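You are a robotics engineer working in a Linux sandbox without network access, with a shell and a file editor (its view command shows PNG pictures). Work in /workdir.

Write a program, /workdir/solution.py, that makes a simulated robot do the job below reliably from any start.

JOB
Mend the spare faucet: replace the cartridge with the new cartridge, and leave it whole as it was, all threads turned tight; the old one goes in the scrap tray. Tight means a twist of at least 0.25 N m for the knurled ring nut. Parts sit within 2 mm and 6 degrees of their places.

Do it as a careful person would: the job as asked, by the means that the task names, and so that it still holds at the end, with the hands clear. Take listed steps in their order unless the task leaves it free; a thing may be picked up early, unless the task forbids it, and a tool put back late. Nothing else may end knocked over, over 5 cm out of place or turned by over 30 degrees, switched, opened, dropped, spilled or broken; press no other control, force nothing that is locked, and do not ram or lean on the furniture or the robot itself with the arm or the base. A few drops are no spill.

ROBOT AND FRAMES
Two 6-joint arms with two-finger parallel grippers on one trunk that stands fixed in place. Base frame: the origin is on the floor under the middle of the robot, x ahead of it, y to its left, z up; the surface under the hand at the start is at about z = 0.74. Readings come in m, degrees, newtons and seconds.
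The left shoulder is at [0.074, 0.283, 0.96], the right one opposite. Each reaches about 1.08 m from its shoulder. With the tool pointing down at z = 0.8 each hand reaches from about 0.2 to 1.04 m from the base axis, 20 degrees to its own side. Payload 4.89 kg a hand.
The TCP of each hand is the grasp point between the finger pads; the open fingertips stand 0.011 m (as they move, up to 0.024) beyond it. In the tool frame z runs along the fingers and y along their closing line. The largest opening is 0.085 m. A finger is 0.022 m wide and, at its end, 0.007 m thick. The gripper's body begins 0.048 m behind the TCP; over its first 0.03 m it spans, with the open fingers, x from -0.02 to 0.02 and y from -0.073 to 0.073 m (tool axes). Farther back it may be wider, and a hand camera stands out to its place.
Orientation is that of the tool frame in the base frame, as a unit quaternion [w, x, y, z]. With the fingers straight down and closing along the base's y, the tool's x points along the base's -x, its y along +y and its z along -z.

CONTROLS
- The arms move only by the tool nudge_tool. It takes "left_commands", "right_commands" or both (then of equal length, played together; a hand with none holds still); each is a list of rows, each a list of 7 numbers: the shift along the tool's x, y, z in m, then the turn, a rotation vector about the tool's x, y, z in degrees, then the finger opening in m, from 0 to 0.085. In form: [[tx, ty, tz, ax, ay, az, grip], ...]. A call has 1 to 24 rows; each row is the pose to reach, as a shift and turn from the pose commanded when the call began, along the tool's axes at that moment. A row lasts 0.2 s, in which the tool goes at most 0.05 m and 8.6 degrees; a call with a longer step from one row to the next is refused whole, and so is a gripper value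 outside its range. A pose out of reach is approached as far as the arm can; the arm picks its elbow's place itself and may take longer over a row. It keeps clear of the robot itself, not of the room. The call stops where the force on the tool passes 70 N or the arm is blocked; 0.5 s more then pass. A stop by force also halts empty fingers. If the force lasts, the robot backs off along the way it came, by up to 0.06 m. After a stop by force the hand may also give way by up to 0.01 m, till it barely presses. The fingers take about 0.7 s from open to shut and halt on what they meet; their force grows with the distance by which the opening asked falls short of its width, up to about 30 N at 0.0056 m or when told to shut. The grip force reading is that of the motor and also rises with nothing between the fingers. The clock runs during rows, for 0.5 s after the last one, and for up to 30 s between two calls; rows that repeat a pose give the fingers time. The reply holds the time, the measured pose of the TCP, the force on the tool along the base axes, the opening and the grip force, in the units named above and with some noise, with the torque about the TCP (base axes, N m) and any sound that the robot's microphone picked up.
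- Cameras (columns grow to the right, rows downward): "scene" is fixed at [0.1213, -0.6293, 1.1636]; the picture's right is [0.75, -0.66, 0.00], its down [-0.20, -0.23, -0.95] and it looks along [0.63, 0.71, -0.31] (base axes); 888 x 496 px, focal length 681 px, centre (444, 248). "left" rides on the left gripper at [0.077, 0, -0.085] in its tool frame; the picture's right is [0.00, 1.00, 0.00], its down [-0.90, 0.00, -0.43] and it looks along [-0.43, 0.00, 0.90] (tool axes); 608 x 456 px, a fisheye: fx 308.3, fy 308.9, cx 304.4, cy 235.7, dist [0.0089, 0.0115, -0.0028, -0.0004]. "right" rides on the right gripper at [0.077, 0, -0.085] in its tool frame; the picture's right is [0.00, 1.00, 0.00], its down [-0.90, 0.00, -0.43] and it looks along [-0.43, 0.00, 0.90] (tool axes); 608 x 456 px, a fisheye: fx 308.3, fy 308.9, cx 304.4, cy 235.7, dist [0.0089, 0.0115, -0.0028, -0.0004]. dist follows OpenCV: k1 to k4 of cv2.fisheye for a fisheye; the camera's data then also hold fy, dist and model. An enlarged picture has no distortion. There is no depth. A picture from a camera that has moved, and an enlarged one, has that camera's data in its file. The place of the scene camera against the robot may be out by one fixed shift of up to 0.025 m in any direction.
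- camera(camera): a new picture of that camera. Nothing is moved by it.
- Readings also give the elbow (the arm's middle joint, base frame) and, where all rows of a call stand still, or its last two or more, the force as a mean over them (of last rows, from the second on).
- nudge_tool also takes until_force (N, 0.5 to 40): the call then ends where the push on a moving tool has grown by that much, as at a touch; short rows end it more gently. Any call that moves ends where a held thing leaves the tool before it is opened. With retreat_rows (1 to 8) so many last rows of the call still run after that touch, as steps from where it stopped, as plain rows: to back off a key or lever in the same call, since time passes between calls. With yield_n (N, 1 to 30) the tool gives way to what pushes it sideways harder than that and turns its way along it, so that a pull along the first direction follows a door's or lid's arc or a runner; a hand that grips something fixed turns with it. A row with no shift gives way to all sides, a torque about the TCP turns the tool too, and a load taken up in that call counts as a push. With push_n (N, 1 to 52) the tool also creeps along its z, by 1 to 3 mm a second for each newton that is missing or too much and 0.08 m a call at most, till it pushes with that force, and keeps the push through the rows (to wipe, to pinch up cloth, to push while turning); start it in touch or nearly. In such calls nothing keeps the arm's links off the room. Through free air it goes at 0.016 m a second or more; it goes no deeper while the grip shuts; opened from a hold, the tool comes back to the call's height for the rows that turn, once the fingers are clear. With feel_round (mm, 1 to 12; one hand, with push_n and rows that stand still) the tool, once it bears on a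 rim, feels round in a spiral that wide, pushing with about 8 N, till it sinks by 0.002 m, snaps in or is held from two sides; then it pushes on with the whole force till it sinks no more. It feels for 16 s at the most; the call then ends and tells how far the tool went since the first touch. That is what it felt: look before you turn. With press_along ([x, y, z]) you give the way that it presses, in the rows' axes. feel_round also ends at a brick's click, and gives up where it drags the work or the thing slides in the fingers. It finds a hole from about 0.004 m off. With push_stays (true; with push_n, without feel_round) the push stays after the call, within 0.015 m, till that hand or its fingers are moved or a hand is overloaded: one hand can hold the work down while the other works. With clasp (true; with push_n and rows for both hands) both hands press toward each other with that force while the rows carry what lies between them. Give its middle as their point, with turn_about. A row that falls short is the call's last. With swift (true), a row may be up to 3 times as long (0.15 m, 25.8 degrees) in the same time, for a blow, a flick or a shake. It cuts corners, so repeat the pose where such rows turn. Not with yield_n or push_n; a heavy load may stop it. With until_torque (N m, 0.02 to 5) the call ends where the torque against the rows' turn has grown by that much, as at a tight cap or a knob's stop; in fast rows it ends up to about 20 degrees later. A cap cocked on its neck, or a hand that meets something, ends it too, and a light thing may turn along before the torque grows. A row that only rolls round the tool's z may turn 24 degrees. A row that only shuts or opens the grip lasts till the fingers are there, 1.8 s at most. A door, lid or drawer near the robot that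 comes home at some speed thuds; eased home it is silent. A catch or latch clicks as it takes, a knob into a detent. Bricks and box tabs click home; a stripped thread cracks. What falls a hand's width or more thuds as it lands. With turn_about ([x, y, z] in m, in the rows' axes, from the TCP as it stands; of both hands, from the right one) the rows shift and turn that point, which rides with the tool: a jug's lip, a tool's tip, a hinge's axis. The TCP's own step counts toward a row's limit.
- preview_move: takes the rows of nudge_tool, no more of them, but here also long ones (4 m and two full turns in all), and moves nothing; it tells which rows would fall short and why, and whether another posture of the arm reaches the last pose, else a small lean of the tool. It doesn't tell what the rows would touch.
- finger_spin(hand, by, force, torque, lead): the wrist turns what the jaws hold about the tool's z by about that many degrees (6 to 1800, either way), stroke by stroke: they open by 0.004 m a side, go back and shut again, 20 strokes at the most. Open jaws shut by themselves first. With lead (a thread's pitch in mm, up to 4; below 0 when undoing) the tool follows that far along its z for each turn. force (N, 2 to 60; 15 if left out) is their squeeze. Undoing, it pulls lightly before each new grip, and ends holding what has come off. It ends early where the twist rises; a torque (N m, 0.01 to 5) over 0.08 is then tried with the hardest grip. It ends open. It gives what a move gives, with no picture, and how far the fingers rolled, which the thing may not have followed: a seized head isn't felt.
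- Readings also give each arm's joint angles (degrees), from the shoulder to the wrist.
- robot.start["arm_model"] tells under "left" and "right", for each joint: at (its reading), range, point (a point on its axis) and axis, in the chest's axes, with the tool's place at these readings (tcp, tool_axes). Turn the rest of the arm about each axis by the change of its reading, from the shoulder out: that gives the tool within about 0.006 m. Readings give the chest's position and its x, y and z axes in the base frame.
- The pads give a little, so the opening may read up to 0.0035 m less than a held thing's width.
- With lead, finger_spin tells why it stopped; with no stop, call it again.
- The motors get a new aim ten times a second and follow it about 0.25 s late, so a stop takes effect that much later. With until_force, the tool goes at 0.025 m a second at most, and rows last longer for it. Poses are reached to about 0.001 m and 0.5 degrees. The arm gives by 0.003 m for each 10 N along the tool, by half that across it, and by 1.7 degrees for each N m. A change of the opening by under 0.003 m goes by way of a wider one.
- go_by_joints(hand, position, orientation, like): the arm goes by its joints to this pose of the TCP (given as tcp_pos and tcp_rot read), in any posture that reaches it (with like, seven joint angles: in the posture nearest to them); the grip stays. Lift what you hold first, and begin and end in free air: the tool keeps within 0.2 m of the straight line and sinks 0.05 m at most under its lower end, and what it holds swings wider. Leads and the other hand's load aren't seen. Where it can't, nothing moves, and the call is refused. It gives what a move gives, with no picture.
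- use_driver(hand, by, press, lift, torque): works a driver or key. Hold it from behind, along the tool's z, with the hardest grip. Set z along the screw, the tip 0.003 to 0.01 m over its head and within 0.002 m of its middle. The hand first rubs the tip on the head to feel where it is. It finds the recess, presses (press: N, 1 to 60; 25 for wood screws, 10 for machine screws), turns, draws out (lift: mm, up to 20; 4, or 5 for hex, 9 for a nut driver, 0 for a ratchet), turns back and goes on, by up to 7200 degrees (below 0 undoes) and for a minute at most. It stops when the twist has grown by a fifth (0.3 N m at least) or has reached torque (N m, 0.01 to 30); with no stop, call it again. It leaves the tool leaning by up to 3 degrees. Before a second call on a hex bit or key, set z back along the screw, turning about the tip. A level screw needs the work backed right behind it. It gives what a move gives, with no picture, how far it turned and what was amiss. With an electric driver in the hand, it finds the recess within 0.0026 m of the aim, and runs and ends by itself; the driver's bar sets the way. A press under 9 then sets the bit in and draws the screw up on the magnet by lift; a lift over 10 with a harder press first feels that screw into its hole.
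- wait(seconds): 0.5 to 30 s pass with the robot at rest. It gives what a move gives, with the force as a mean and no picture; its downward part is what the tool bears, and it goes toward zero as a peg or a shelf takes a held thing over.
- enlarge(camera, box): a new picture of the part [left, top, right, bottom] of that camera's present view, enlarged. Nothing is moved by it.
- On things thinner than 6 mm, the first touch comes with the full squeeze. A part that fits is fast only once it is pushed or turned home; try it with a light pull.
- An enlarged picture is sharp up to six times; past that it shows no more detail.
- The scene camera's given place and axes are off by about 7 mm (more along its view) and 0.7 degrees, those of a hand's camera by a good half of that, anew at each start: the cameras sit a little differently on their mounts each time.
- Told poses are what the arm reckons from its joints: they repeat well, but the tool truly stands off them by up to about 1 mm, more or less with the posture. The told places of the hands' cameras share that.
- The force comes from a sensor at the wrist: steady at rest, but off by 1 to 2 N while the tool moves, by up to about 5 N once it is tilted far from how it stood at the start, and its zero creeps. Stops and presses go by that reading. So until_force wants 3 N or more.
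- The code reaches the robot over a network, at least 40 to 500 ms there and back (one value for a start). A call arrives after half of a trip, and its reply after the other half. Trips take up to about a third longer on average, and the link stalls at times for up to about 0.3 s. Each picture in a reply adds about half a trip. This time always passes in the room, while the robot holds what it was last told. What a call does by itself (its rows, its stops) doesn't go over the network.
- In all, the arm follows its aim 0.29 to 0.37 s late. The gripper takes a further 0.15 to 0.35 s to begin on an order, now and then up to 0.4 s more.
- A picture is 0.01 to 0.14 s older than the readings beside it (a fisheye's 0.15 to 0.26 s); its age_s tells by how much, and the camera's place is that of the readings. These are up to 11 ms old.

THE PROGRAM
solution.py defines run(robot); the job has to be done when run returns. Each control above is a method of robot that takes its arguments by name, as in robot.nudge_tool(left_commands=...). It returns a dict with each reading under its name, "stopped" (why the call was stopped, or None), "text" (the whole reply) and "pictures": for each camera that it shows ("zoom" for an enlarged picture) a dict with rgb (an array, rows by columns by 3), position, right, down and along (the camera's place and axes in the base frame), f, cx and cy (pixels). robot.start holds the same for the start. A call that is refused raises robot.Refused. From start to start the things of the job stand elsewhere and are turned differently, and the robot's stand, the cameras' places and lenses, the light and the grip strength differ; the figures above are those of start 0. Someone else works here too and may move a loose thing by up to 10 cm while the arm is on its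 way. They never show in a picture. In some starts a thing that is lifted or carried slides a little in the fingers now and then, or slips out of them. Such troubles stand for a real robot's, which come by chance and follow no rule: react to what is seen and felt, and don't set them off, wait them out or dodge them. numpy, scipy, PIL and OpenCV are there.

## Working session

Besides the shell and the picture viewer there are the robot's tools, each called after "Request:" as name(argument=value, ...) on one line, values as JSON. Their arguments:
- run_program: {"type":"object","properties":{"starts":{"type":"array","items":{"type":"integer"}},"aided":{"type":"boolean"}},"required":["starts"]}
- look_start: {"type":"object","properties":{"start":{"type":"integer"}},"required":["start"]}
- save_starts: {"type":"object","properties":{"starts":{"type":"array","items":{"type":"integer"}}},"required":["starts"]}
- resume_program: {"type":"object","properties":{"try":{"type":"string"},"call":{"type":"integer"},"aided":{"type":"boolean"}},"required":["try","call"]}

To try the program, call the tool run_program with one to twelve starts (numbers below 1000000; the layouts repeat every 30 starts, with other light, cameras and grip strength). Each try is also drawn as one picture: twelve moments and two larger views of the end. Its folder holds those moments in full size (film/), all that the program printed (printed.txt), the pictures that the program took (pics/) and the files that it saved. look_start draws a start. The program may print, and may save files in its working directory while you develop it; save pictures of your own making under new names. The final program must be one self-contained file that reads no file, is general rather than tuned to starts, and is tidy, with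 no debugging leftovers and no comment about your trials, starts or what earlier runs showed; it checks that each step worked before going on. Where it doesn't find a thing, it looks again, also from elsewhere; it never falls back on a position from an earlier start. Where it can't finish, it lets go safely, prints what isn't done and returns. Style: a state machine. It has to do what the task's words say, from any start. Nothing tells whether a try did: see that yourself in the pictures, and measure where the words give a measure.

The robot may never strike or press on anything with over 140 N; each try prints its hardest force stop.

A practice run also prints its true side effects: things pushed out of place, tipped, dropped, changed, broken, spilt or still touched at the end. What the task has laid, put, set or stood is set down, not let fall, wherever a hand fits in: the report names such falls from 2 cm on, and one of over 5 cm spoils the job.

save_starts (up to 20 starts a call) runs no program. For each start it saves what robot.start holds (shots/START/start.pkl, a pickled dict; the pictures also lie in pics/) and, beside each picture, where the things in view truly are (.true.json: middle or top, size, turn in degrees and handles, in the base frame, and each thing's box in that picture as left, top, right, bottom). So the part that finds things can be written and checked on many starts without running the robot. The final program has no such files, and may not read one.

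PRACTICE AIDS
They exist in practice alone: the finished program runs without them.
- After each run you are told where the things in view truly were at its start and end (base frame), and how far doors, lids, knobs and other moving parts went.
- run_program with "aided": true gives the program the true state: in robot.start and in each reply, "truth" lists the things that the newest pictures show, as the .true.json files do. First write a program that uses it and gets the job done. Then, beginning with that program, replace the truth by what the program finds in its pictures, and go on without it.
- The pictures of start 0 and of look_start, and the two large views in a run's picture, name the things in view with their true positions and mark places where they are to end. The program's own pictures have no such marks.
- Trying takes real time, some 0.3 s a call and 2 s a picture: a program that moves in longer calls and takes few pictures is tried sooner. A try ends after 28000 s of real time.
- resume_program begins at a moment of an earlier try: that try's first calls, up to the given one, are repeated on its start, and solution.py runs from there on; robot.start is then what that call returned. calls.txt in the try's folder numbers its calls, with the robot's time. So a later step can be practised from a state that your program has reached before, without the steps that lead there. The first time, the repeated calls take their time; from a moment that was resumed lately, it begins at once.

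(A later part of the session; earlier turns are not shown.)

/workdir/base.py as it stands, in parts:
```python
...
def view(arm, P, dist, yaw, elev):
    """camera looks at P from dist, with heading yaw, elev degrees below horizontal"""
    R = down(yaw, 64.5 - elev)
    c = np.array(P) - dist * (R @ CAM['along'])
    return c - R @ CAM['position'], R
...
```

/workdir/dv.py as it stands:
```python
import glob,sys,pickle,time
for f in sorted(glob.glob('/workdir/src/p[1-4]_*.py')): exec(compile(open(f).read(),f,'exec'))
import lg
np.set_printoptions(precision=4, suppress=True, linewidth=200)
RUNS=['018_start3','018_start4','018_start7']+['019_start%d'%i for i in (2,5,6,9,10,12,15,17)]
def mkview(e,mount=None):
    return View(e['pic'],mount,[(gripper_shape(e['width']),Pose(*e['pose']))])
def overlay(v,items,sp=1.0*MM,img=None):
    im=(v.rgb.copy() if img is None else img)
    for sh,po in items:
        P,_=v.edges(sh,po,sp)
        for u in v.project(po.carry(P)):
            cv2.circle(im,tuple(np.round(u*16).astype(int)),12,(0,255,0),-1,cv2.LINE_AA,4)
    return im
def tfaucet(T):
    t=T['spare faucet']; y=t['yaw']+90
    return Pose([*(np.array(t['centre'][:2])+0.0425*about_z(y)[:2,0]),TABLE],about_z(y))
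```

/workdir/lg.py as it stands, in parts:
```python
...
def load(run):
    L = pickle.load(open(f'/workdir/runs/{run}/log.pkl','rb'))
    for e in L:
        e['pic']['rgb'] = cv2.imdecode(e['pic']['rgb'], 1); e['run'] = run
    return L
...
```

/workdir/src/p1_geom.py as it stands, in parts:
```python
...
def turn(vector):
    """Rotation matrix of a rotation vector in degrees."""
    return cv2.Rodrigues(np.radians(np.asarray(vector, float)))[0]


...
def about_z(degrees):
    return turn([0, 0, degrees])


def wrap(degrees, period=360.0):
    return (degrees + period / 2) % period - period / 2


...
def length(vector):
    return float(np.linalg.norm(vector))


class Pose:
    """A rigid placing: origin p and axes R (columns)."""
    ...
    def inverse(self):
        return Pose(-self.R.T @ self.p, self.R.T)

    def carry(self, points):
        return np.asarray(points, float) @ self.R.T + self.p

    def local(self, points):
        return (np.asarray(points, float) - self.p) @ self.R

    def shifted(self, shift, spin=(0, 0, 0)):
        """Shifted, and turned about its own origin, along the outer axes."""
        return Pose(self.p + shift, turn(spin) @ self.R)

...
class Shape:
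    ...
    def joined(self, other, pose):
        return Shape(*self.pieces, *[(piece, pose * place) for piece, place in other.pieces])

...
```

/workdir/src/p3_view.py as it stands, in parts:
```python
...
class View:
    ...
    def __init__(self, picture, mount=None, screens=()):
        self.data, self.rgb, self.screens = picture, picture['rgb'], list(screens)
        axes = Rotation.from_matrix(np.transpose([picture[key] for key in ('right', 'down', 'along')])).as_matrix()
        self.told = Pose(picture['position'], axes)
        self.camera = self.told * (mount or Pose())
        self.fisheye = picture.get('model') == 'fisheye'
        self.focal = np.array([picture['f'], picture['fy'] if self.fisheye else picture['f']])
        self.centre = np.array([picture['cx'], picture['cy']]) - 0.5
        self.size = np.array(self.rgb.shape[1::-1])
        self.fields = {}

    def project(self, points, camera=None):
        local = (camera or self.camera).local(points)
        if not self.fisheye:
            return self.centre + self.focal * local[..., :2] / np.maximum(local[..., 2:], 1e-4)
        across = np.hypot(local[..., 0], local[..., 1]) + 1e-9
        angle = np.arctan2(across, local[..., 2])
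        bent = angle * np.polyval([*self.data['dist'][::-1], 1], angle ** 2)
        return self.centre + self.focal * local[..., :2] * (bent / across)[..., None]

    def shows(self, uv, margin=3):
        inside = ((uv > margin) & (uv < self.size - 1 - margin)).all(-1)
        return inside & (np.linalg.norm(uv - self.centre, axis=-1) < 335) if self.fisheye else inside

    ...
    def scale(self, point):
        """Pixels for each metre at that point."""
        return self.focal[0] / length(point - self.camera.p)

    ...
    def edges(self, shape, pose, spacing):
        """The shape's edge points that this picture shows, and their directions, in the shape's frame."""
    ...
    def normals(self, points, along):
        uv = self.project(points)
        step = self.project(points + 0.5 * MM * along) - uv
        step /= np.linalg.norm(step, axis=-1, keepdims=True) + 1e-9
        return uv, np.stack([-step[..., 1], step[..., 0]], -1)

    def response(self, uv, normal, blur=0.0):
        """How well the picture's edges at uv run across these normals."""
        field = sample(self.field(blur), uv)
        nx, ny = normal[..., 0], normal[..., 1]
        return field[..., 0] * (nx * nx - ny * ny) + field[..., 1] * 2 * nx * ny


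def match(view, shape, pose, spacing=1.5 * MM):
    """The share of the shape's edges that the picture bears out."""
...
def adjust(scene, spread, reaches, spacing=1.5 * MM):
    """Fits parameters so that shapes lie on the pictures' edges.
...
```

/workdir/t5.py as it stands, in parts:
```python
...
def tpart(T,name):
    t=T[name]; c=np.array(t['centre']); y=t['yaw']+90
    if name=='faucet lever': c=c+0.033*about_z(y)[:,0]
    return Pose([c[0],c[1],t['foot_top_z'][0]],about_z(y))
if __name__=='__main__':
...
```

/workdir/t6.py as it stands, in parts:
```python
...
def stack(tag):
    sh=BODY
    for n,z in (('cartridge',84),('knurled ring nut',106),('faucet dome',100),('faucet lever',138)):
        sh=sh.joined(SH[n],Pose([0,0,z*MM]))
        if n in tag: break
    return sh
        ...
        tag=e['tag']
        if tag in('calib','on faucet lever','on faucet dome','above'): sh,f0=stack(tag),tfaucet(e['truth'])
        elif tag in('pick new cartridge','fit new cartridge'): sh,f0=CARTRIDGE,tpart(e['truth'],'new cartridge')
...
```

View /workdir/pics/m.png

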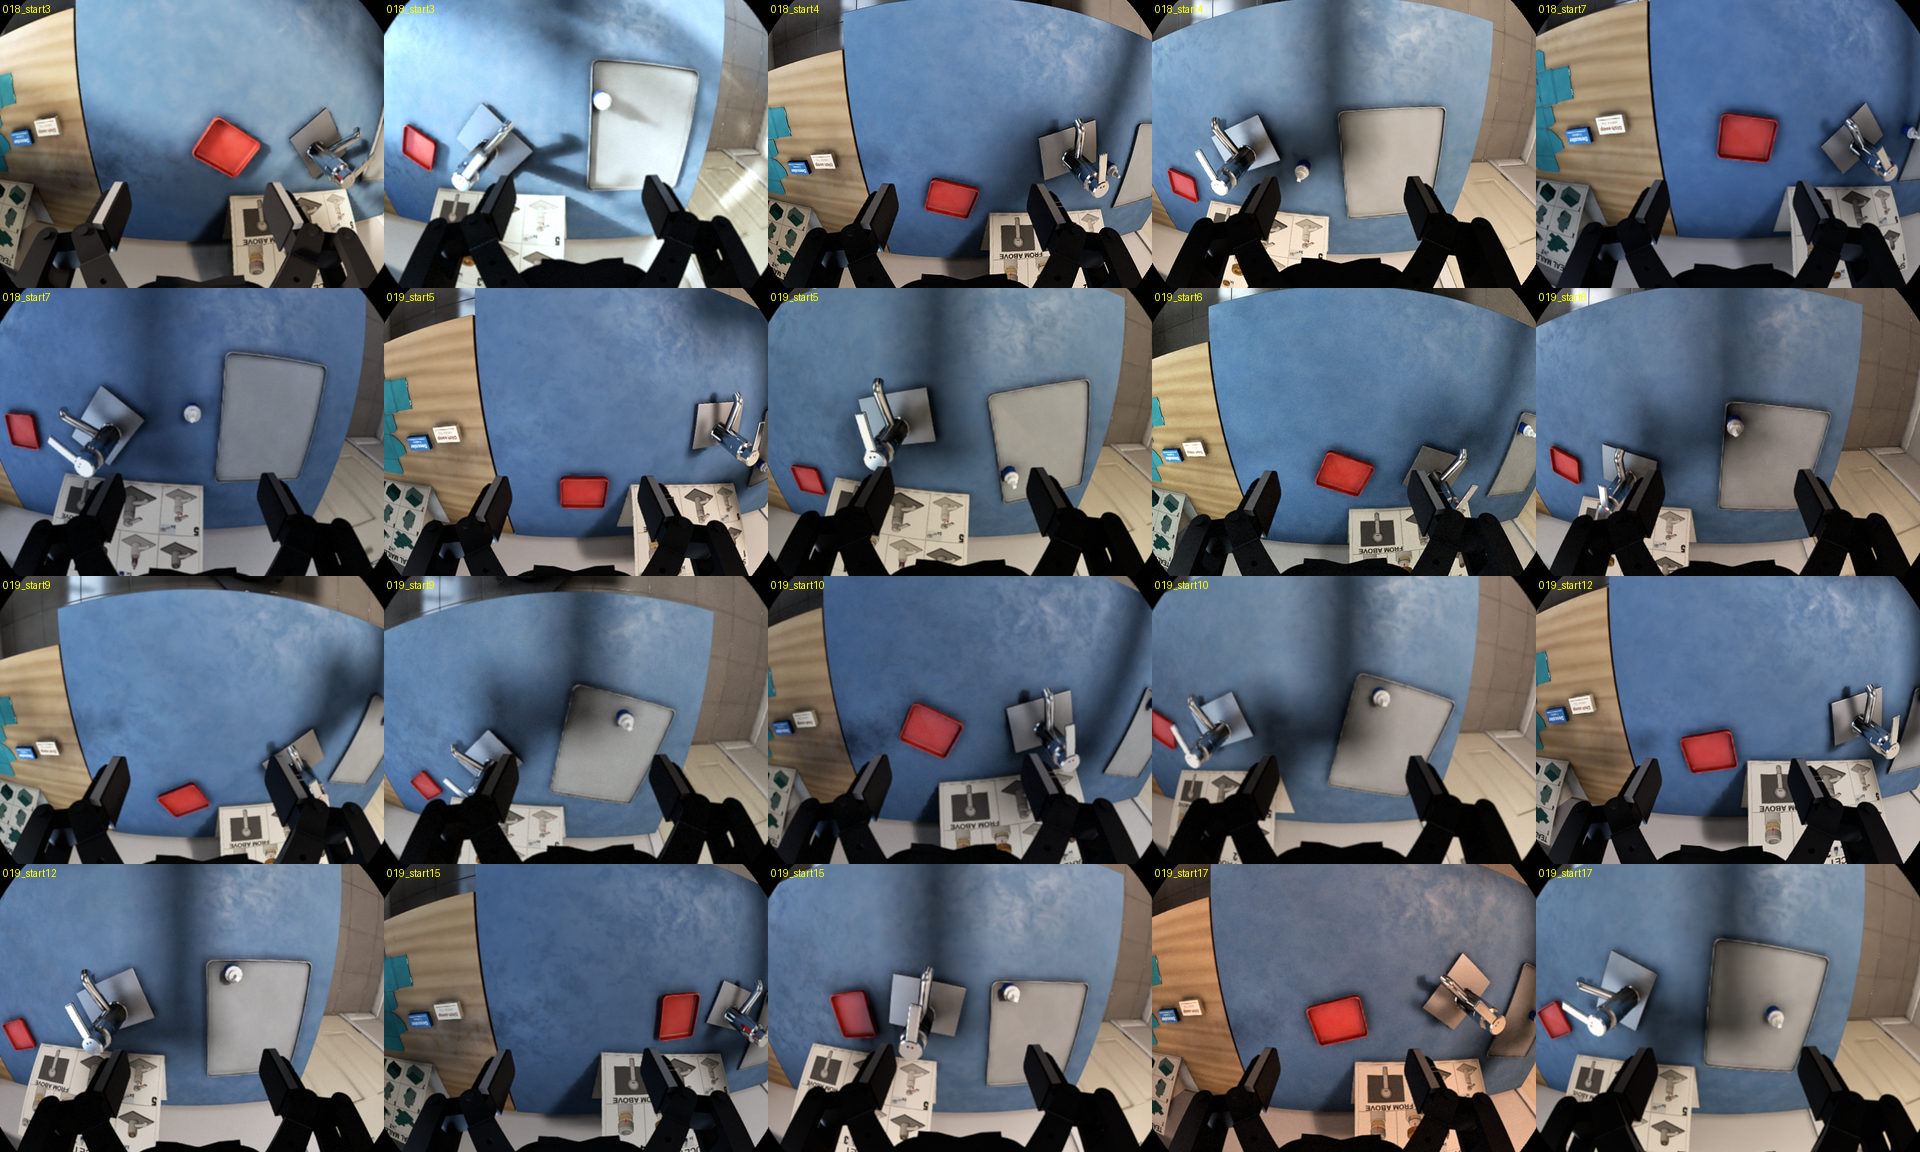

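```bash
cd /workdir && cat > src/p4_find.py <<'EOF'


# ---------------------------------------------------------------- finding things in a picture

def sweep(view, points, along, shifts, blur):
    """The score of a set of edge points for each of many shifts."""
    scores = []
    for chunk in np.array_split(shifts, 1 + len(shifts) * len(points) // 200000):
        uv, normal = view.normals(points + chunk[:, None], along)
        scores.append(np.minimum(view.response(uv, normal, blur), 1).mean(1))
    return np.concatenate(scores)


def thinned(points, along, count):
    keep = np.unique(np.linspace(0, len(points) - 1, count).astype(int))
    return points[keep], along[keep]


def flat_grid(xs, ys):
    return np.stack(np.meshgrid(xs, ys, [0.0], indexing='ij'), -1).reshape(-1, 3)


def distinct(scored, apart, count):
    """The best of (score, pose) pairs, leaving out those that lie close to a better one."""
    kept = []
    for score, pose in sorted(scored, key=lambda pair: -pair[0]):
        if len(kept) < count and all(length(pose.p - other.p) > apart for _, other in kept):
            kept.append((score, pose))
    return kept


def scan(view, shape, rests, area, step, count):
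    """Likely places of a shape in an area (x and y spans), in any of the given rest poses."""
    shifts = flat_grid(*(np.arange(low, high, step) for low, high in area))
    shifts = shifts[view.shows(view.project(shifts + rests[0].p), 8)]
    if not len(shifts):
        return []
    blur = 0.6 * step * view.scale(np.median(shifts, 0) + rests[0].p)
    scored = []
    for rest in rests:
        points, along = thinned(*shape.edges(rest.local(rest.p + UP), 2 * MM), 70)
        scores = sweep(view, rest.carry(points), along @ rest.R.T, shifts, blur)
        scored += [(scores[i], rest.shifted(shifts[i])) for i in np.argsort(-scores)[:12 * count]]
    return [pose for _, pose in distinct(scored, 3 * step, count)]


def settle(view, shape, pose, spread, reaches=(2.0, 1.2, 0.7), axes=np.eye(3)):
    """The fitted pose; spread is the doubt in its shift (mm) and turn (degrees) along the axes."""
    free = np.flatnonzero(spread)
    units = np.array([MM, MM, MM, 1, 1, 1])

    def posed(x):
        change = np.zeros(6)
        change[free] = x
        return pose.shifted(axes @ change[:3], axes @ change[3:])

    camera = view.camera
    spacing = max(1.5 * MM, 2.5 / view.scale(pose.p))
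    return posed(adjust(lambda x: [(view, camera, shape, posed(x))], (units * spread)[free],
                        np.array(reaches) * MM, spacing))


def seek(view, shape, guesses, reach, spread, tries=2, axes=np.eye(3)):
    """The best (match, pose) within reach of the guesses, along the first two of the axes."""
    step = max(reach / 12, 1.2 * MM, 1.5 / view.scale(guesses[0].p))
    ticks = np.arange(-round(reach / step), round(reach / step) + 1) * step
    shifts = flat_grid(ticks, ticks) @ axes.T
    scored = []
    for guess in guesses:
        points, along = view.edges(shape, guess, 2 * MM)
        if len(points) >= 15:
            points, along = thinned(points, along, 160)
            scores = sweep(view, guess.carry(points), along @ guess.R.T, shifts, 0.6 * step * view.scale(guess.p))
            scored += distinct([(scores[i], guess.shifted(shifts[i])) for i in np.argsort(-scores)[:12]], 2 * step, 2)
    best = (0.0, guesses[0])
    for _, pose in sorted(scored, key=lambda pair: -pair[0])[:tries]:
        pose = settle(view, shape, pose, spread, (max(2.0, 1.5 * step / MM), 1.6, 1.0, 0.7), axes)
        best = max(best, (match(view, shape, pose), pose), key=lambda pair: pair[0])
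    return best


def turned(pose, angles):
    return [pose.shifted(0, [0, 0, angle]) for angle in angles]
EOF
cat > t7.py <<'EOF'
from t5 import *
def stack(n):
    sh=BODY
    for p,z in ((CARTRIDGE,84),(NUT,106),(DOME,100),(LEVER,138))[:n]: sh=sh.joined(p,Pose([0,0,z*MM]))
    return sh
FULL=stack(4)
if __name__=='__main__':
  for run in RUNS:
    L=lg.load(run)
    for e in L[:3]:
        v=mkview(e); f=tfaucet(L[2]['truth']); t=time.time()
        c=scan(v,FULL,turned(Pose([0,0,TABLE]),range(0,360,10)),((.45,.95),(-.3,.35)),.008,4); t1=time.time()
        r=[seek(v,FULL,turned(p,(-5,0,5)),.012,[6,6,6,0,0,4],1) for p in c]
        print(run,e['tag'],e['side'],[(round(s,2),round(length(p.p[:2]-f.p[:2])/MM),round(wrap(p.yaw-f.yaw))) for s,p in r],round(t1-t,1),round(time.time()-t1,1))
EOF
python3 t7.py
```

```text
018_start3 survey right [(0.65, 14, -2), (0.38, 246, 82), (0.24, 217, -164), (0.31, 214, 102)] 3.4 1.5
018_start3 survey left [(0.72, 3, 0), (0.32, 245, 22), (0.33, 229, 127), (0.24, 355, -48)] 3.1 1.5
018_start3 above left [(0.74, 3, 1), (0.25, 70, -148), (0.36, 183, -134), (0.18, 93, 162)] 3.3 1.6
018_start4 survey right [(0.77, 10, 1), (0.33, 353, -104), (0.21, 224, 81), (0.24, 87, -19)] 3.3 1.2
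018_start4 survey left [(0.75, 5, 1), (0.27, 339, -34), (0.26, 305, -24), (0.25, 322, -34)] 3.2 1.2
018_start4 above left [(0.87, 3, 0), (0.26, 244, -14), (0.25, 68, 146), (0.2, 68, 165)] 2.8 1.6
018_start7 survey right [(0.77, 1, 1), (0.32, 299, 57), (0.23, 386, -143), (0.28, 281, 57)] 2.9 1.5
018_start7 survey left [(0.8, 10, 1), (0.44, 29, -13), (0.35, 319, 44), (0.41, 332, -53)] 3.1 1.4
018_start7 above left [(0.82, 4, 1), (0.26, 71, 147), (0.36, 249, 37), (0.36, 272, 127)] 3.2 1.6
019_start2 survey right [(0.69, 5, -1), (0.3, 68, 9), (0.31, 58, -165), (0.33, 71, 9)] 3.6 1.4
019_start2 survey left [(0.76, 3, 0), (0.37, 308, 9), (0.25, 234, 174), (0.25, 276, -90)] 3.4 1.3
019_start2 above left [(0.76, 1, 0), (0.22, 304, 14), (0.23, 352, -6), (0.22, 99, -1)] 3.3 1.5
019_start5 survey right [(0.72, 5, 1), (0.32, 426, 78), (0.3, 393, 58), (0.31, 201, -22)] 2.9 1.2
019_start5 survey left [(0.3, 427, -12), (0.78, 1, 0), (0.25, 419, -12), (0.3, 413, -2)] 3.1 1.3
019_start5 above left [(0.36, 453, -8), (0.85, 2, -1), (0.25, 432, -8), (0.36, 452, -22)] 3.0 1.5
019_start6 survey right [(0.18, 272, 142), (0.29, 210, 32), (0.29, 57, -168), (0.2, 267, 137)] 3.0 1.2
019_start6 survey left [(0.28, 265, -8), (0.29, 270, 7), (0.27, 258, -178), (0.22, 273, 12)] 3.2 1.2
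019_start6 above left [(0.78, 3, -2), (0.23, 270, -3), (0.24, 262, 176), (0.29, 71, 173)] 2.5 1.6
019_start9 survey right [(0.23, 187, 76), (0.2, 203, 76), (0.22, 189, -14), (0.25, 333, -54)] 3.0 1.3
019_start9 survey left [(0.4, 349, -9), (0.36, 40, 1), (0.25, 310, 36), (0.31, 43, 11)] 3.2 1.4
019_start9 above left [(0.86, 8, 0), (0.24, 70, 161), (0.22, 133, -39), (0.28, 57, -60)] 2.7 1.8
019_start10 survey right [(0.78, 7, 0), (0.18, 296, 7), (0.23, 277, 97), (0.24, 171, -3)] 3.1 1.4
019_start10 survey left [(0.7, 3, 0), (0.29, 60, 167), (0.32, 28, -3), (0.29, 229, -118)] 3.1 1.4
019_start10 above left [(0.85, 2, -1), (0.27, 227, 77), (0.28, 71, -138), (0.14, 304, 107)] 3.1 1.6
019_start12 survey right [(0.72, 3, 0), (0.35, 433, 66), (0.28, 67, -39), (0.34, 424, 76)] 3.0 1.7
019_start12 survey left [(0.78, 5, 0), (0.28, 227, -104), (0.31, 58, 156), (0.25, 391, 26)] 4.5 1.9
019_start12 above left [(0.79, 1, 0), (0.3, 233, 74), (0.26, 269, 77), (0.3, 232, 74)] 4.2 2.2
019_start15 survey right [(0.7, 2, -2), (0.31, 487, 117), (0.31, 476, 117), (0.3, 465, 117)] 5.1 2.9
019_start15 survey left [(0.78, 1, -1), (0.31, 242, 92), (0.31, 233, -93), (0.24, 202, -73)] 4.7 1.8
019_start15 above left [(0.81, 1, -1), (0.29, 229, 96), (0.27, 342, 17), (0.2, 71, -3)] 6.6 3.6
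019_start17 survey right [(0.82, 5, 0), (0.29, 162, 56), (0.29, 320, -49), (0.26, 276, -134)] 5.6 1.9
019_start17 survey left [(0.72, 3, 1), (0.24, 173, 96), (0.33, 200, 166), (0.35, 44, -19)] 5.5 2.2
019_start17 above left [(0.57, 5, 1), (0.27, 301, 41), (0.27, 45, -108), (0.24, 253, -14)] 5.0 2.3
```

```bash
cd /workdir && python3 - <<'EOF'
s=open('src/p3_view.py').read()
a=s.index("    def project(self"); b=s.index("    def shows(")
s=s[:a]+'''    def pixels(self, x, y, z):
        """Column and row of places given along the camera's axes."""
        if self.fisheye:
            across = np.sqrt(x * x + y * y) + 1e-9
            angle = np.arctan2(across, z)
            square, (k1, k2, k3, k4) = angle * angle, map(float, self.data['dist'])
            factor = angle * (1 + square * (k1 + square * (k2 + square * (k3 + square * k4)))) / across
        else:
            factor = 1 / np.maximum(z, 1e-4)
        return self.centre[0] + self.focal[0] * x * factor, self.centre[1] + self.focal[1] * y * factor

    def project(self, points, camera=None):
        return np.stack(self.pixels(*np.moveaxis((camera or self.camera).local(points), -1, 0)), -1)

'''+s[b:]
s=s.replace("self.focal = np.array([picture['f'], picture['fy'] if self.fisheye else picture['f']])","self.focal = float(picture['f']), float(picture['fy' if self.fisheye else 'f'])")
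s=s.replace("self.centre = np.array([picture['cx'], picture['cy']]) - 0.5","self.centre = float(picture['cx']) - 0.5, float(picture['cy']) - 0.5")
open('src/p3_view.py','w').write(s)
s=open('src/p4_find.py').read()
a=s.index("    scores = []"); b=s.index("def thinned")
s=s[:a]+'''    ends = [view.camera.local(points + step * along).astype(np.float32) for step in (0, MM)]
    scores = []
    for chunk in np.array_split((shifts @ view.camera.R).astype(np.float32), 1 + len(shifts) // 500):
        (u, v), (du, dv) = (view.pixels(*(end[:, k] + chunk[:, k, None] for k in range(3))) for end in ends)
        du, dv = du - u, dv - v
        field = cv2.remap(view.field(blur), u, v, cv2.INTER_LINEAR)
        response = (field[..., 0] * (dv * dv - du * du) - field[..., 1] * 2 * du * dv) / (du * du + dv * dv + 1e-9)
        scores.append(np.minimum(response, 1).mean(1))
    return np.concatenate(scores)


'''+s[b:]
open('src/p4_find.py','w').write(s)
EOF
cat > t8.py <<'EOF'
from t7 import *
mode=sys.argv[1]
for run in RUNS:
    L=lg.load(run); x,fp,fR=CAL[run]; m=Pose(x[:3],turn(x[3:6])); line=[]; t=time.time()
    for e in L:
        if e['side']!='left': continue
        tag=e['tag']; name=tag.split(' ',1)[-1]
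        if mode=='wide' and (tag.startswith('find') or tag=='survey'):
            if tag=='survey': name='new cartridge'
            v=mkview(e,m); f=tpart(e['truth'],name); sh=SH[name]
            rests=turned(Pose([0,0,TABLE]),range(0,360,15) if 'lever' in name else [0])
            c=scan(v,sh,rests,((.3,1.0),(-.5,.6)),.005,8)
            r=sorted([seek(v,sh,[p],.008,[4,4,2,0,0,6],1)+(i,) for i,p in enumerate(c)],key=lambda q:-q[0])
            line.append((name[-5:],[(round(s,2),round(length(p.p[:2]-f.p[:2])/MM),i) for s,p,i in r[:2]]))
        if mode=='pick' and tag.startswith('pick'):
            v=mkview(e,m); f=tpart(e['truth'],name); sh=SH[name]; g=Pose([f.p[0]+.008,f.p[1]-.011,TABLE],about_z(f.yaw+6))
            s,p=seek(v,sh,[g],.025,[5,5,4,0,0,6])
            if 'cart' in name: s,p=seek(v,sh,turned(p,range(0,180,10)),.002,[1,1,2,0,0,5],4)
            line.append((name[-5:],round(s,2),tuple(((p.p-f.p-[x[6],x[7],0])/MM).round(1).tolist()),round(wrap(p.yaw-f.yaw,180),1) if name[-5:] in('lever','ridge') else ''))
        if mode=='hand' and tag.startswith(('fit','set')):
            v=mkview(e,m); f=tpart(e['truth'],name); sh=SH[name]; H=Pose(*e['pose'])
            hold={'lever':24,'idge':75,' nut':23,'dome':28}[name[-5:] if 'lever' in name else name[-4:]]
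            nom=Pose([0,0,hold*MM],np.diag([-1.,1,-1])); ax=H.R[:,[0,2,1]]*[1,1,-1]
            g=[H*Pose([0,0,.01],turn([0,a,0]))*Pose([0,0,-.01])*nom for a in (-12,-6,0,6,12)]
            s,p=seek(v,sh,g,.008,[2,2,.7,1,2,4],3,ax); rel=H.inverse()*p; tt=e['truth'][name]
            cen={24:11,75:35,23:9,28:16.5}[hold]; off=(p.carry([-.033 if hold==24 else 0,0,cen*MM])-tt['centre']-[x[6],x[7],0])/MM
            line.append((tag[:1]+name[-3:],round(s,2),tuple(off.round(1).tolist()),round(p.tilt,1),tt['tilt']))
    print(run[4:],str(line).replace("'","").replace(', ',' '),round(time.time()-t,1))
EOF
python3 t8.py wide & python3 t8.py pick > o1.txt; python3 t8.py hand > o2.txt; wait; cat o1.txt o2.txt
```

```text
start3 [(ridge [(0.49 4 0) (0.47 223 4)])] 0.8
start4 [(ridge [(0.69 4 0) (0.48 153 2)]) (ridge [(0.71 2 0) (0.34 248 1)]) (g nut [(0.9 1 0) (0.08 699 2)]) ( dome [(0.8 2 0) (0.32 617 3)]) (lever [(0.85 2 0) (0.66 573 7)])] 3.0
start7 [(ridge [(0.64 2 0) (0.46 195 7)]) (ridge [(0.61 1 0) (0.3 232 5)]) (g nut [(0.88 2 0) (0.54 581 3)]) ( dome [(0.84 1 0) (0.55 341 6)]) (lever [(0.83 1 1) (0.61 409 6)])] 3.3
start2 [(ridge [(0.6 4 0) (0.36 225 1)]) (ridge [(0.65 2 0) (0.35 150 1)]) (g nut [(0.89 2 0) (0.43 548 5)]) ( dome [(0.79 1 0) (0.41 492 3)]) (lever [(0.82 1 3) (0.58 423 4)])] 4.0
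start5 [(ridge [(0.7 3 0) (0.52 374 5)]) (ridge [(0.74 1 0) (0.34 472 4)]) (g nut [(0.88 2 0) (0.46 475 1)]) ( dome [(0.81 2 0) (0.44 576 6)]) (lever [(0.86 1 0) (0.64 552 7)])] 3.1
start6 [(ridge [(0.64 3 0) (0.38 303 7)]) (ridge [(0.66 2 0) (0.34 784 2)]) (g nut [(0.88 2 0) (0.34 681 4)]) ( dome [(0.83 2 0) (0.41 489 7)]) (lever [(0.88 2 1) (0.65 518 3)])] 2.5
start9 [(ridge [(0.66 2 0) (0.37 132 7)]) (ridge [(0.72 1 0) (0.41 84 2)]) (g nut [(0.88 0 0) (0.52 90 1)]) ( dome [(0.8 1 0) (0.58 86 1)]) (lever [(0.86 0 0) (0.44 6 4)])] 3.0
start10 [(ridge [(0.68 1 0) (0.48 380 5)]) (ridge [(0.77 0 0) (0.55 3 5)]) (g nut [(0.91 1 0) (0.64 715 3)]) ( dome [(0.81 1 0) (0.44 530 4)]) (lever [(0.84 1 0) (0.58 431 1)])] 3.5
start12 [(ridge [(0.61 3 0) (0.46 280 4)]) (ridge [(0.74 1 0) (0.56 97 7)]) (g nut [(0.91 2 0) (0.44 412 5)]) ( dome [(0.8 1 0) (0.48 567 1)]) (lever [(0.85 2 1) (0.6 513 3)])] 4.3
start15 [(ridge [(0.67 2 0) (0.55 2 2)]) (ridge [(0.75 1 0) (0.39 807 4)]) (g nut [(0.89 1 0) (0.5 483 5)]) ( dome [(0.82 0 0) (0.39 637 1)]) (lever [(0.86 1 0) (0.6 467 3)])] 4.1
start17 [(ridge [(0.7 3 0) (0.67 3 5)])] 0.5
start3 [] 0.0
start4 [(ridge 0.92 (-0.6 0.2 0.0) 0.0) (g nut 0.9 (-1.3 -0.1 0.7) ) ( dome 0.92 (0.1 -0.2 0.3) ) (lever 0.69 (-0.8 -0.3 1.7) 3.0)] 1.1
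start7 [(ridge 0.8 (-0.2 0.5 0.5) -0.5) (g nut 0.87 (0.5 0.3 0.4) ) ( dome 0.91 (0.3 -0.2 0.3) ) (lever 0.57 (-0.1 0.6 1.5) 6.1)] 1.0
start2 [(ridge 0.86 (-0.7 -0.5 -0.3) -0.3) (g nut 0.92 (-0.9 -0.6 0.1) ) ( dome 0.93 (-0.9 0.4 -0.0) ) (lever 0.66 (-1.1 -0.2 1.0) 4.1)] 1.0
start5 [(ridge 0.83 (-0.2 0.6 0.2) -0.3) (g nut 0.88 (0.3 -0.0 0.5) ) ( dome 0.91 (-0.4 -0.3 0.0) ) (lever 0.7 (-1.0 -0.4 1.4) 3.7)] 1.0
start6 [(ridge 0.87 (-0.2 -0.1 -0.5) -0.1) (g nut 0.9 (0.5 0.4 -0.5) ) ( dome 0.92 (0.1 0.3 -0.1) ) (lever 0.69 (-0.5 0.8 1.1) 3.7)] 1.0
start9 [(ridge 0.87 (0.9 -0.8 -0.1) 0.0) (g nut 0.89 (0.2 0.0 -0.1) ) ( dome 0.91 (1.5 0.3 -0.9) ) (lever 0.71 (0.0 0.3 1.0) 3.9)] 1.3
start10 [(ridge 0.89 (0.4 -0.2 -0.4) 0.4) (g nut 0.91 (0.2 -0.3 -0.4) ) ( dome 0.9 (0.4 -0.2 -0.7) ) (lever 0.7 (-0.9 0.1 1.1) 2.7)] 1.3
start12 [(ridge 0.89 (-0.2 -0.5 -0.5) 0.7) (g nut 0.91 (-0.5 -0.2 -0.1) ) ( dome 0.91 (-0.0 0.4 -0.0) ) (lever 0.68 (-0.8 -0.1 0.7) 4.4)] 0.9
start15 [(ridge 0.85 (-1.2 0.2 -0.4) -0.1) (g nut 0.89 (-1.6 -0.3 -0.2) ) ( dome 0.89 (-0.1 -0.2 -0.5) ) (lever 0.71 (-1.7 0.1 0.9) 3.9)] 1.2
start17 [] 0.0
start3 [] 0.0
start4 [(sver 0.73 (1.3 -1.1 -2.7) 1.3 0) (some 0.84 (-0.2 -0.4 0.3) 0.2 0) (snut 0.94 (0.3 -0.3 -0.9) 0.5 0) (fdge 0.87 (-0.8 -0.3 0.3) 0.4 0) (fnut 0.87 (0.0 -0.3 -0.2) 1.0 0) (fome 0.82 (-0.4 0.3 0.1) 0.1 0) (fver 0.63 (-1.5 3.5 0.1) 0.1 0)] 2.4
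start7 [(sver 0.83 (0.5 0.2 -0.7) 0.6 0) (some 0.84 (1.3 0.3 -0.4) 0.5 0) (snut 0.92 (1.5 0.4 -0.8) 0.7 0) (fdge 0.79 (-0.0 -0.0 -0.8) 4.3 0) (fnut 0.88 (0.6 1.4 -1.4) 0.6 0) (fome 0.79 (0.0 0.4 -0.0) 0.3 0) (fver 0.6 (-2.2 2.6 -0.3) 0.8 0)] 1.5
start2 [(sver 0.88 (-0.0 0.7 -0.6) 0.1 0) (some 0.82 (-0.4 0.0 -0.7) 0.5 0) (snut 0.94 (0.1 -0.4 -1.6) 0.3 0) (fdge 0.87 (-0.0 0.1 -2.0) 0.6 0) (fnut 0.9 (0.6 -0.1 -1.7) 0.9 0) (fome 0.85 (0.4 0.1 -1.0) 0.1 0) (fver 0.87 (-0.2 1.0 -0.7) 0.3 0)] 1.6
start5 [(sver 0.67 (2.7 1.1 -4.7) 2.6 0) (some 0.84 (0.6 0.2 -0.1) 0.3 0) (snut 0.92 (0.5 -0.0 -1.4) 0.6 0) (fdge 0.76 (-2.1 -0.1 4.3) 1.0 0) (fnut 0.88 (1.2 0.7 -1.5) 0.9 0) (fome 0.82 (0.6 0.4 -0.7) 0.2 1) (fver 0.58 (2.3 1.7 -4.7) 2.2 0)] 1.8
start6 [(sver 0.86 (0.7 0.4 -0.7) 0.2 0) (some 0.87 (1.1 0.2 -0.2) 0.1 0) (snut 0.92 (0.8 0.6 -1.0) 0.5 0) (fdge 0.84 (1.0 0.1 -0.9) 0.5 0) (fnut 0.91 (1.9 -0.2 -1.2) 0.3 0) (fome 0.85 (1.2 -0.1 -1.2) 0.4 0) (fver 0.81 (1.1 0.2 -0.1) 0.7 0)] 1.6
start9 [(sver 0.85 (1.1 -0.1 -0.8) 0.4 0) (some 0.85 (1.3 0.3 -1.3) 0.4 0) (snut 0.92 (1.2 0.4 -1.0) 0.6 0) (fdge 0.81 (0.1 -0.0 -0.6) 0.8 0) (fnut 0.87 (1.5 1.0 -2.3) 0.5 0) (fome 0.77 (0.6 0.0 -1.3) 0.7 1) (fver 0.76 (1.1 -0.8 -0.9) 2.5 3)] 2.2
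start10 [(sver 0.85 (0.1 -0.4 -1.2) 0.2 0) (some 0.84 (1.2 0.2 -0.8) 0.2 0) (snut 0.91 (0.8 -0.7 -1.5) 0.4 0) (fdge 0.85 (1.3 0.2 -1.9) 0.8 0) (fnut 0.91 (1.6 -0.5 -1.5) 0.5 0) (fome 0.81 (0.9 -0.3 -1.6) 0.6 1) (fver 0.77 (1.6 -1.3 -1.9) 0.7 0)] 2.8
start12 [(sver 0.85 (-0.1 0.6 -1.4) 0.4 0) (some 0.86 (0.1 -0.3 -0.3) 0.5 0) (snut 0.95 (0.4 0.1 -1.0) 0.2 0) (fdge 0.84 (-0.8 -0.2 -0.3) 0.7 0) (fnut 0.88 (0.7 0.2 -2.0) 0.8 0) (fome 0.8 (-0.2 0.0 -0.3) 0.2 0) (fver 0.26 (184.4 -96.8 178.2) 11.3 0)] 2.8
start15 [(sver 0.85 (-1.5 -0.6 0.2) 0.8 0) (some 0.87 (-0.1 0.2 -1.0) 0.1 0) (snut 0.9 (-0.1 -0.3 -1.8) 0.6 0) (fdge 0.72 (-2.8 0.1 4.5) 0.7 0) (fnut 0.9 (0.5 -0.9 -1.6) 0.3 0) (fome 0.83 (0.1 0.0 -1.0) 0.4 1) (fver 0.82 (-1.0 -0.6 -1.2) 0.2 0)] 1.7
start17 [(sver 0.87 (0.5 0.2 -1.4) 2.3 2) (some 0.85 (-0.3 -0.5 -0.5) 0.3 0)] 0.5
```

```bash
cd /workdir && cat >> src/p4_find.py <<'EOF'


def polish(view, shape, found, spread, variants, axes=np.eye(3)):
    """Tries to better a (match, pose) by fitting again from variants of the pose."""
    for _ in range(3):
        fits = [settle(view, shape, pose, spread, (1.4, 1.0, 0.7), axes) for pose in variants(found[1])]
        best = max(((match(view, shape, pose), pose) for pose in fits), key=lambda pair: pair[0])
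        if best[0] < found[0] + 0.015:
            return max(found, best, key=lambda pair: pair[0])
        found = best
    return found
EOF
cat > t9.py <<'EOF'
from t7 import *
SEAT={'new cartridge':(0,84),'knurled ring nut':(1,106),'faucet dome':(2,100),'faucet lever':(3,138),'snug':(1,106)}
for run in RUNS:
    L=lg.load(run); x,fp,fR=CAL[run]; m=Pose(x[:3],turn(x[3:6])); line=[]; t=time.time()
    for e in L:
        tag=e['tag']; name=tag.split(' ',1)[-1]
        if e['side']!='left' or not tag.startswith(('done','snug','on faucet l')): continue
        n,z=SEAT[name]; name='knurled ring nut' if name=='snug' else name
        v=mkview(e,m); f=tfaucet(e['truth']); sh=SH[name]
        v.screens.append((sh,f*Pose([0,0,z*MM])))
        s0,f=seek(v,stack(n),turned(f.shifted([.004,-.005,0]),(-2,2)),.015,[4,4,.3,0,0,3]); v.screens.pop()
        seat=f*Pose([0,0,z*MM]); v.screens.append((stack(n),f))
        sp=[.3,.3,2,1,1,2]
        g=[seat.shifted([0,0,d*MM]) for d in (0,2,4,6,9,12)]
        r=seek(v,sh,g,0.0,sp,3)
        r=polish(v,sh,r,sp,lambda p:turned(p,(-2.5,2.5))) if 'lever' in name else r
        s,p=r; rel=seat.inverse()*p; tt=e['truth'][name]
        line.append((tag[:1]+name[-3:],round(s0,2),round(s,2),tuple((rel.p/MM).round(1).tolist()),round(rel.tilt,1))+((round(rel.yaw,1),) if n in(0,3) else ())+(round(tt['foot_top_z'][0]*1000-740-z),))
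    print(run[9:],str(line).replace("'","").replace(', ',' '),round(time.time()-t,1))
EOF
python3 t9.py
```

```text
3 [(over 0.88 0.82 (0.0 -0.1 0.5) 0.1 -0.3 0)] 1.6
4 [(over 0.94 0.91 (-0.2 -0.0 0.7) 0.6 -0.2 0) (ddge 0.96 0.89 (-0.1 0.1 1.3) 0.7 0.2 0) (dnut 0.95 0.84 (-0.2 0.0 1.2) 0.5 0) (dome 0.94 0.89 (0.0 -0.0 0.4) 0.1 0) (dver 0.94 0.89 (-0.2 -0.1 2.2) 0.8 -0.7 0)] 5.7
7 [(over 0.92 0.89 (0.0 -0.0 0.2) 0.3 -0.4 0) (ddge 0.94 0.86 (-0.0 -0.0 -0.1) 0.3 -0.2 0) (dnut 0.92 0.86 (-0.0 0.0 0.5) 0.0 0) (dome 0.91 0.93 (0.1 -0.0 0.2) 0.1 0) (dver 0.9 0.89 (-0.0 -0.0 0.4) 0.4 -0.2 0)] 7.0
2 [(over 0.95 0.87 (-0.1 0.0 0.4) 0.5 -0.7 0) (ddge 0.95 0.84 (-0.1 -0.1 0.9) 0.8 -0.0 0) (snut 0.92 0.87 (-0.1 0.0 -0.7) 0.2 0) (dnut 0.93 0.82 (-0.1 0.1 0.4) 0.3 0) (dome 0.91 0.9 (0.0 0.0 -0.2) 0.1 0) (dver 0.95 0.88 (-0.1 0.0 0.1) 0.5 -0.7 0)] 7.0
5 [(over 0.93 0.9 (-0.0 0.2 0.9) 0.4 -0.6 0) (ddge 0.93 0.89 (-0.1 0.1 1.5) 0.8 -0.2 0) (snut 0.92 0.89 (-0.1 0.1 -0.2) 0.3 0) (dnut 0.92 0.83 (-0.1 0.1 1.2) 0.5 0) (dome 0.92 0.89 (0.1 0.2 0.4) 0.4 0) (dver 0.94 0.9 (0.0 0.1 0.6) 0.4 -0.1 0)] 6.9
6 [(over 0.93 0.88 (-0.1 -0.0 0.3) 0.2 -0.2 0) (ddge 0.95 0.85 (0.1 0.0 0.1) 0.6 -0.1 0) (snut 0.9 0.87 (-0.0 -0.0 -0.4) 0.0 0) (dnut 0.94 0.81 (-0.0 0.0 -0.0) 0.1 0) (dome 0.93 0.91 (0.1 -0.0 -0.2) 0.3 0) (dver 0.94 0.88 (0.0 -0.0 0.2) 0.1 0.6 0)] 6.7
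9 [(over 0.91 0.89 (-0.1 0.0 0.3) 0.1 -0.5 0) (ddge 0.93 0.88 (-0.1 0.0 0.3) 0.8 0.2 0) (snut 0.91 0.84 (-0.0 0.1 -0.6) 0.1 0) (dnut 0.91 0.88 (-0.1 0.0 1.2) 0.3 0) (dome 0.88 0.89 (0.1 0.0 -0.1) 0.5 0) (dver 0.91 0.87 (-0.0 -0.0 -0.1) 0.2 -0.5 0)] 8.0
10 [(over 0.92 0.9 (-0.1 0.0 -0.2) 0.9 -0.1 0) (ddge 0.94 0.89 (-0.0 0.1 -0.2) 0.4 0.2 0) (snut 0.88 0.87 (-0.1 -0.1 -1.0) 0.3 0) (dnut 0.91 0.84 (-0.2 -0.0 0.2) 0.5 0) (dome 0.91 0.89 (0.1 -0.0 -0.5) 0.1 0) (dver 0.92 0.89 (-0.1 0.0 -0.0) 0.9 0.1 0)] 6.9
12 [(over 0.66 0.85 (-0.1 -0.0 0.2) 0.6 -2.2 0) (ddge 0.95 0.89 (-0.1 0.0 1.2) 0.8 -0.0 0) (snut 0.92 0.87 (-0.1 0.1 -0.7) 0.2 0) (dnut 0.94 0.84 (-0.0 0.0 -0.1) 0.2 0) (dome 0.94 0.9 (0.1 0.1 -0.0) 0.2 0) (dver 0.82 0.14 (-0.0 0.0 2.3) 0.0 -0.1 -138)] 5.4
15 [(over 0.92 0.91 (-0.2 -0.0 0.4) 0.7 -0.0 0) (ddge 0.94 0.88 (-0.1 0.0 -0.4) 0.5 0.3 0) (snut 0.9 0.88 (-0.1 -0.0 -0.8) 0.3 0) (dnut 0.92 0.82 (-0.0 0.1 0.2) 0.2 0) (dome 0.91 0.9 (0.2 0.0 1.4) 0.3 1) (dver 0.92 0.91 (-0.2 -0.1 0.6) 0.6 -0.1 0)] 5.9
17 [(over 0.93 0.87 (-0.1 0.0 0.1) 0.4 -0.6 0)] 1.5
```

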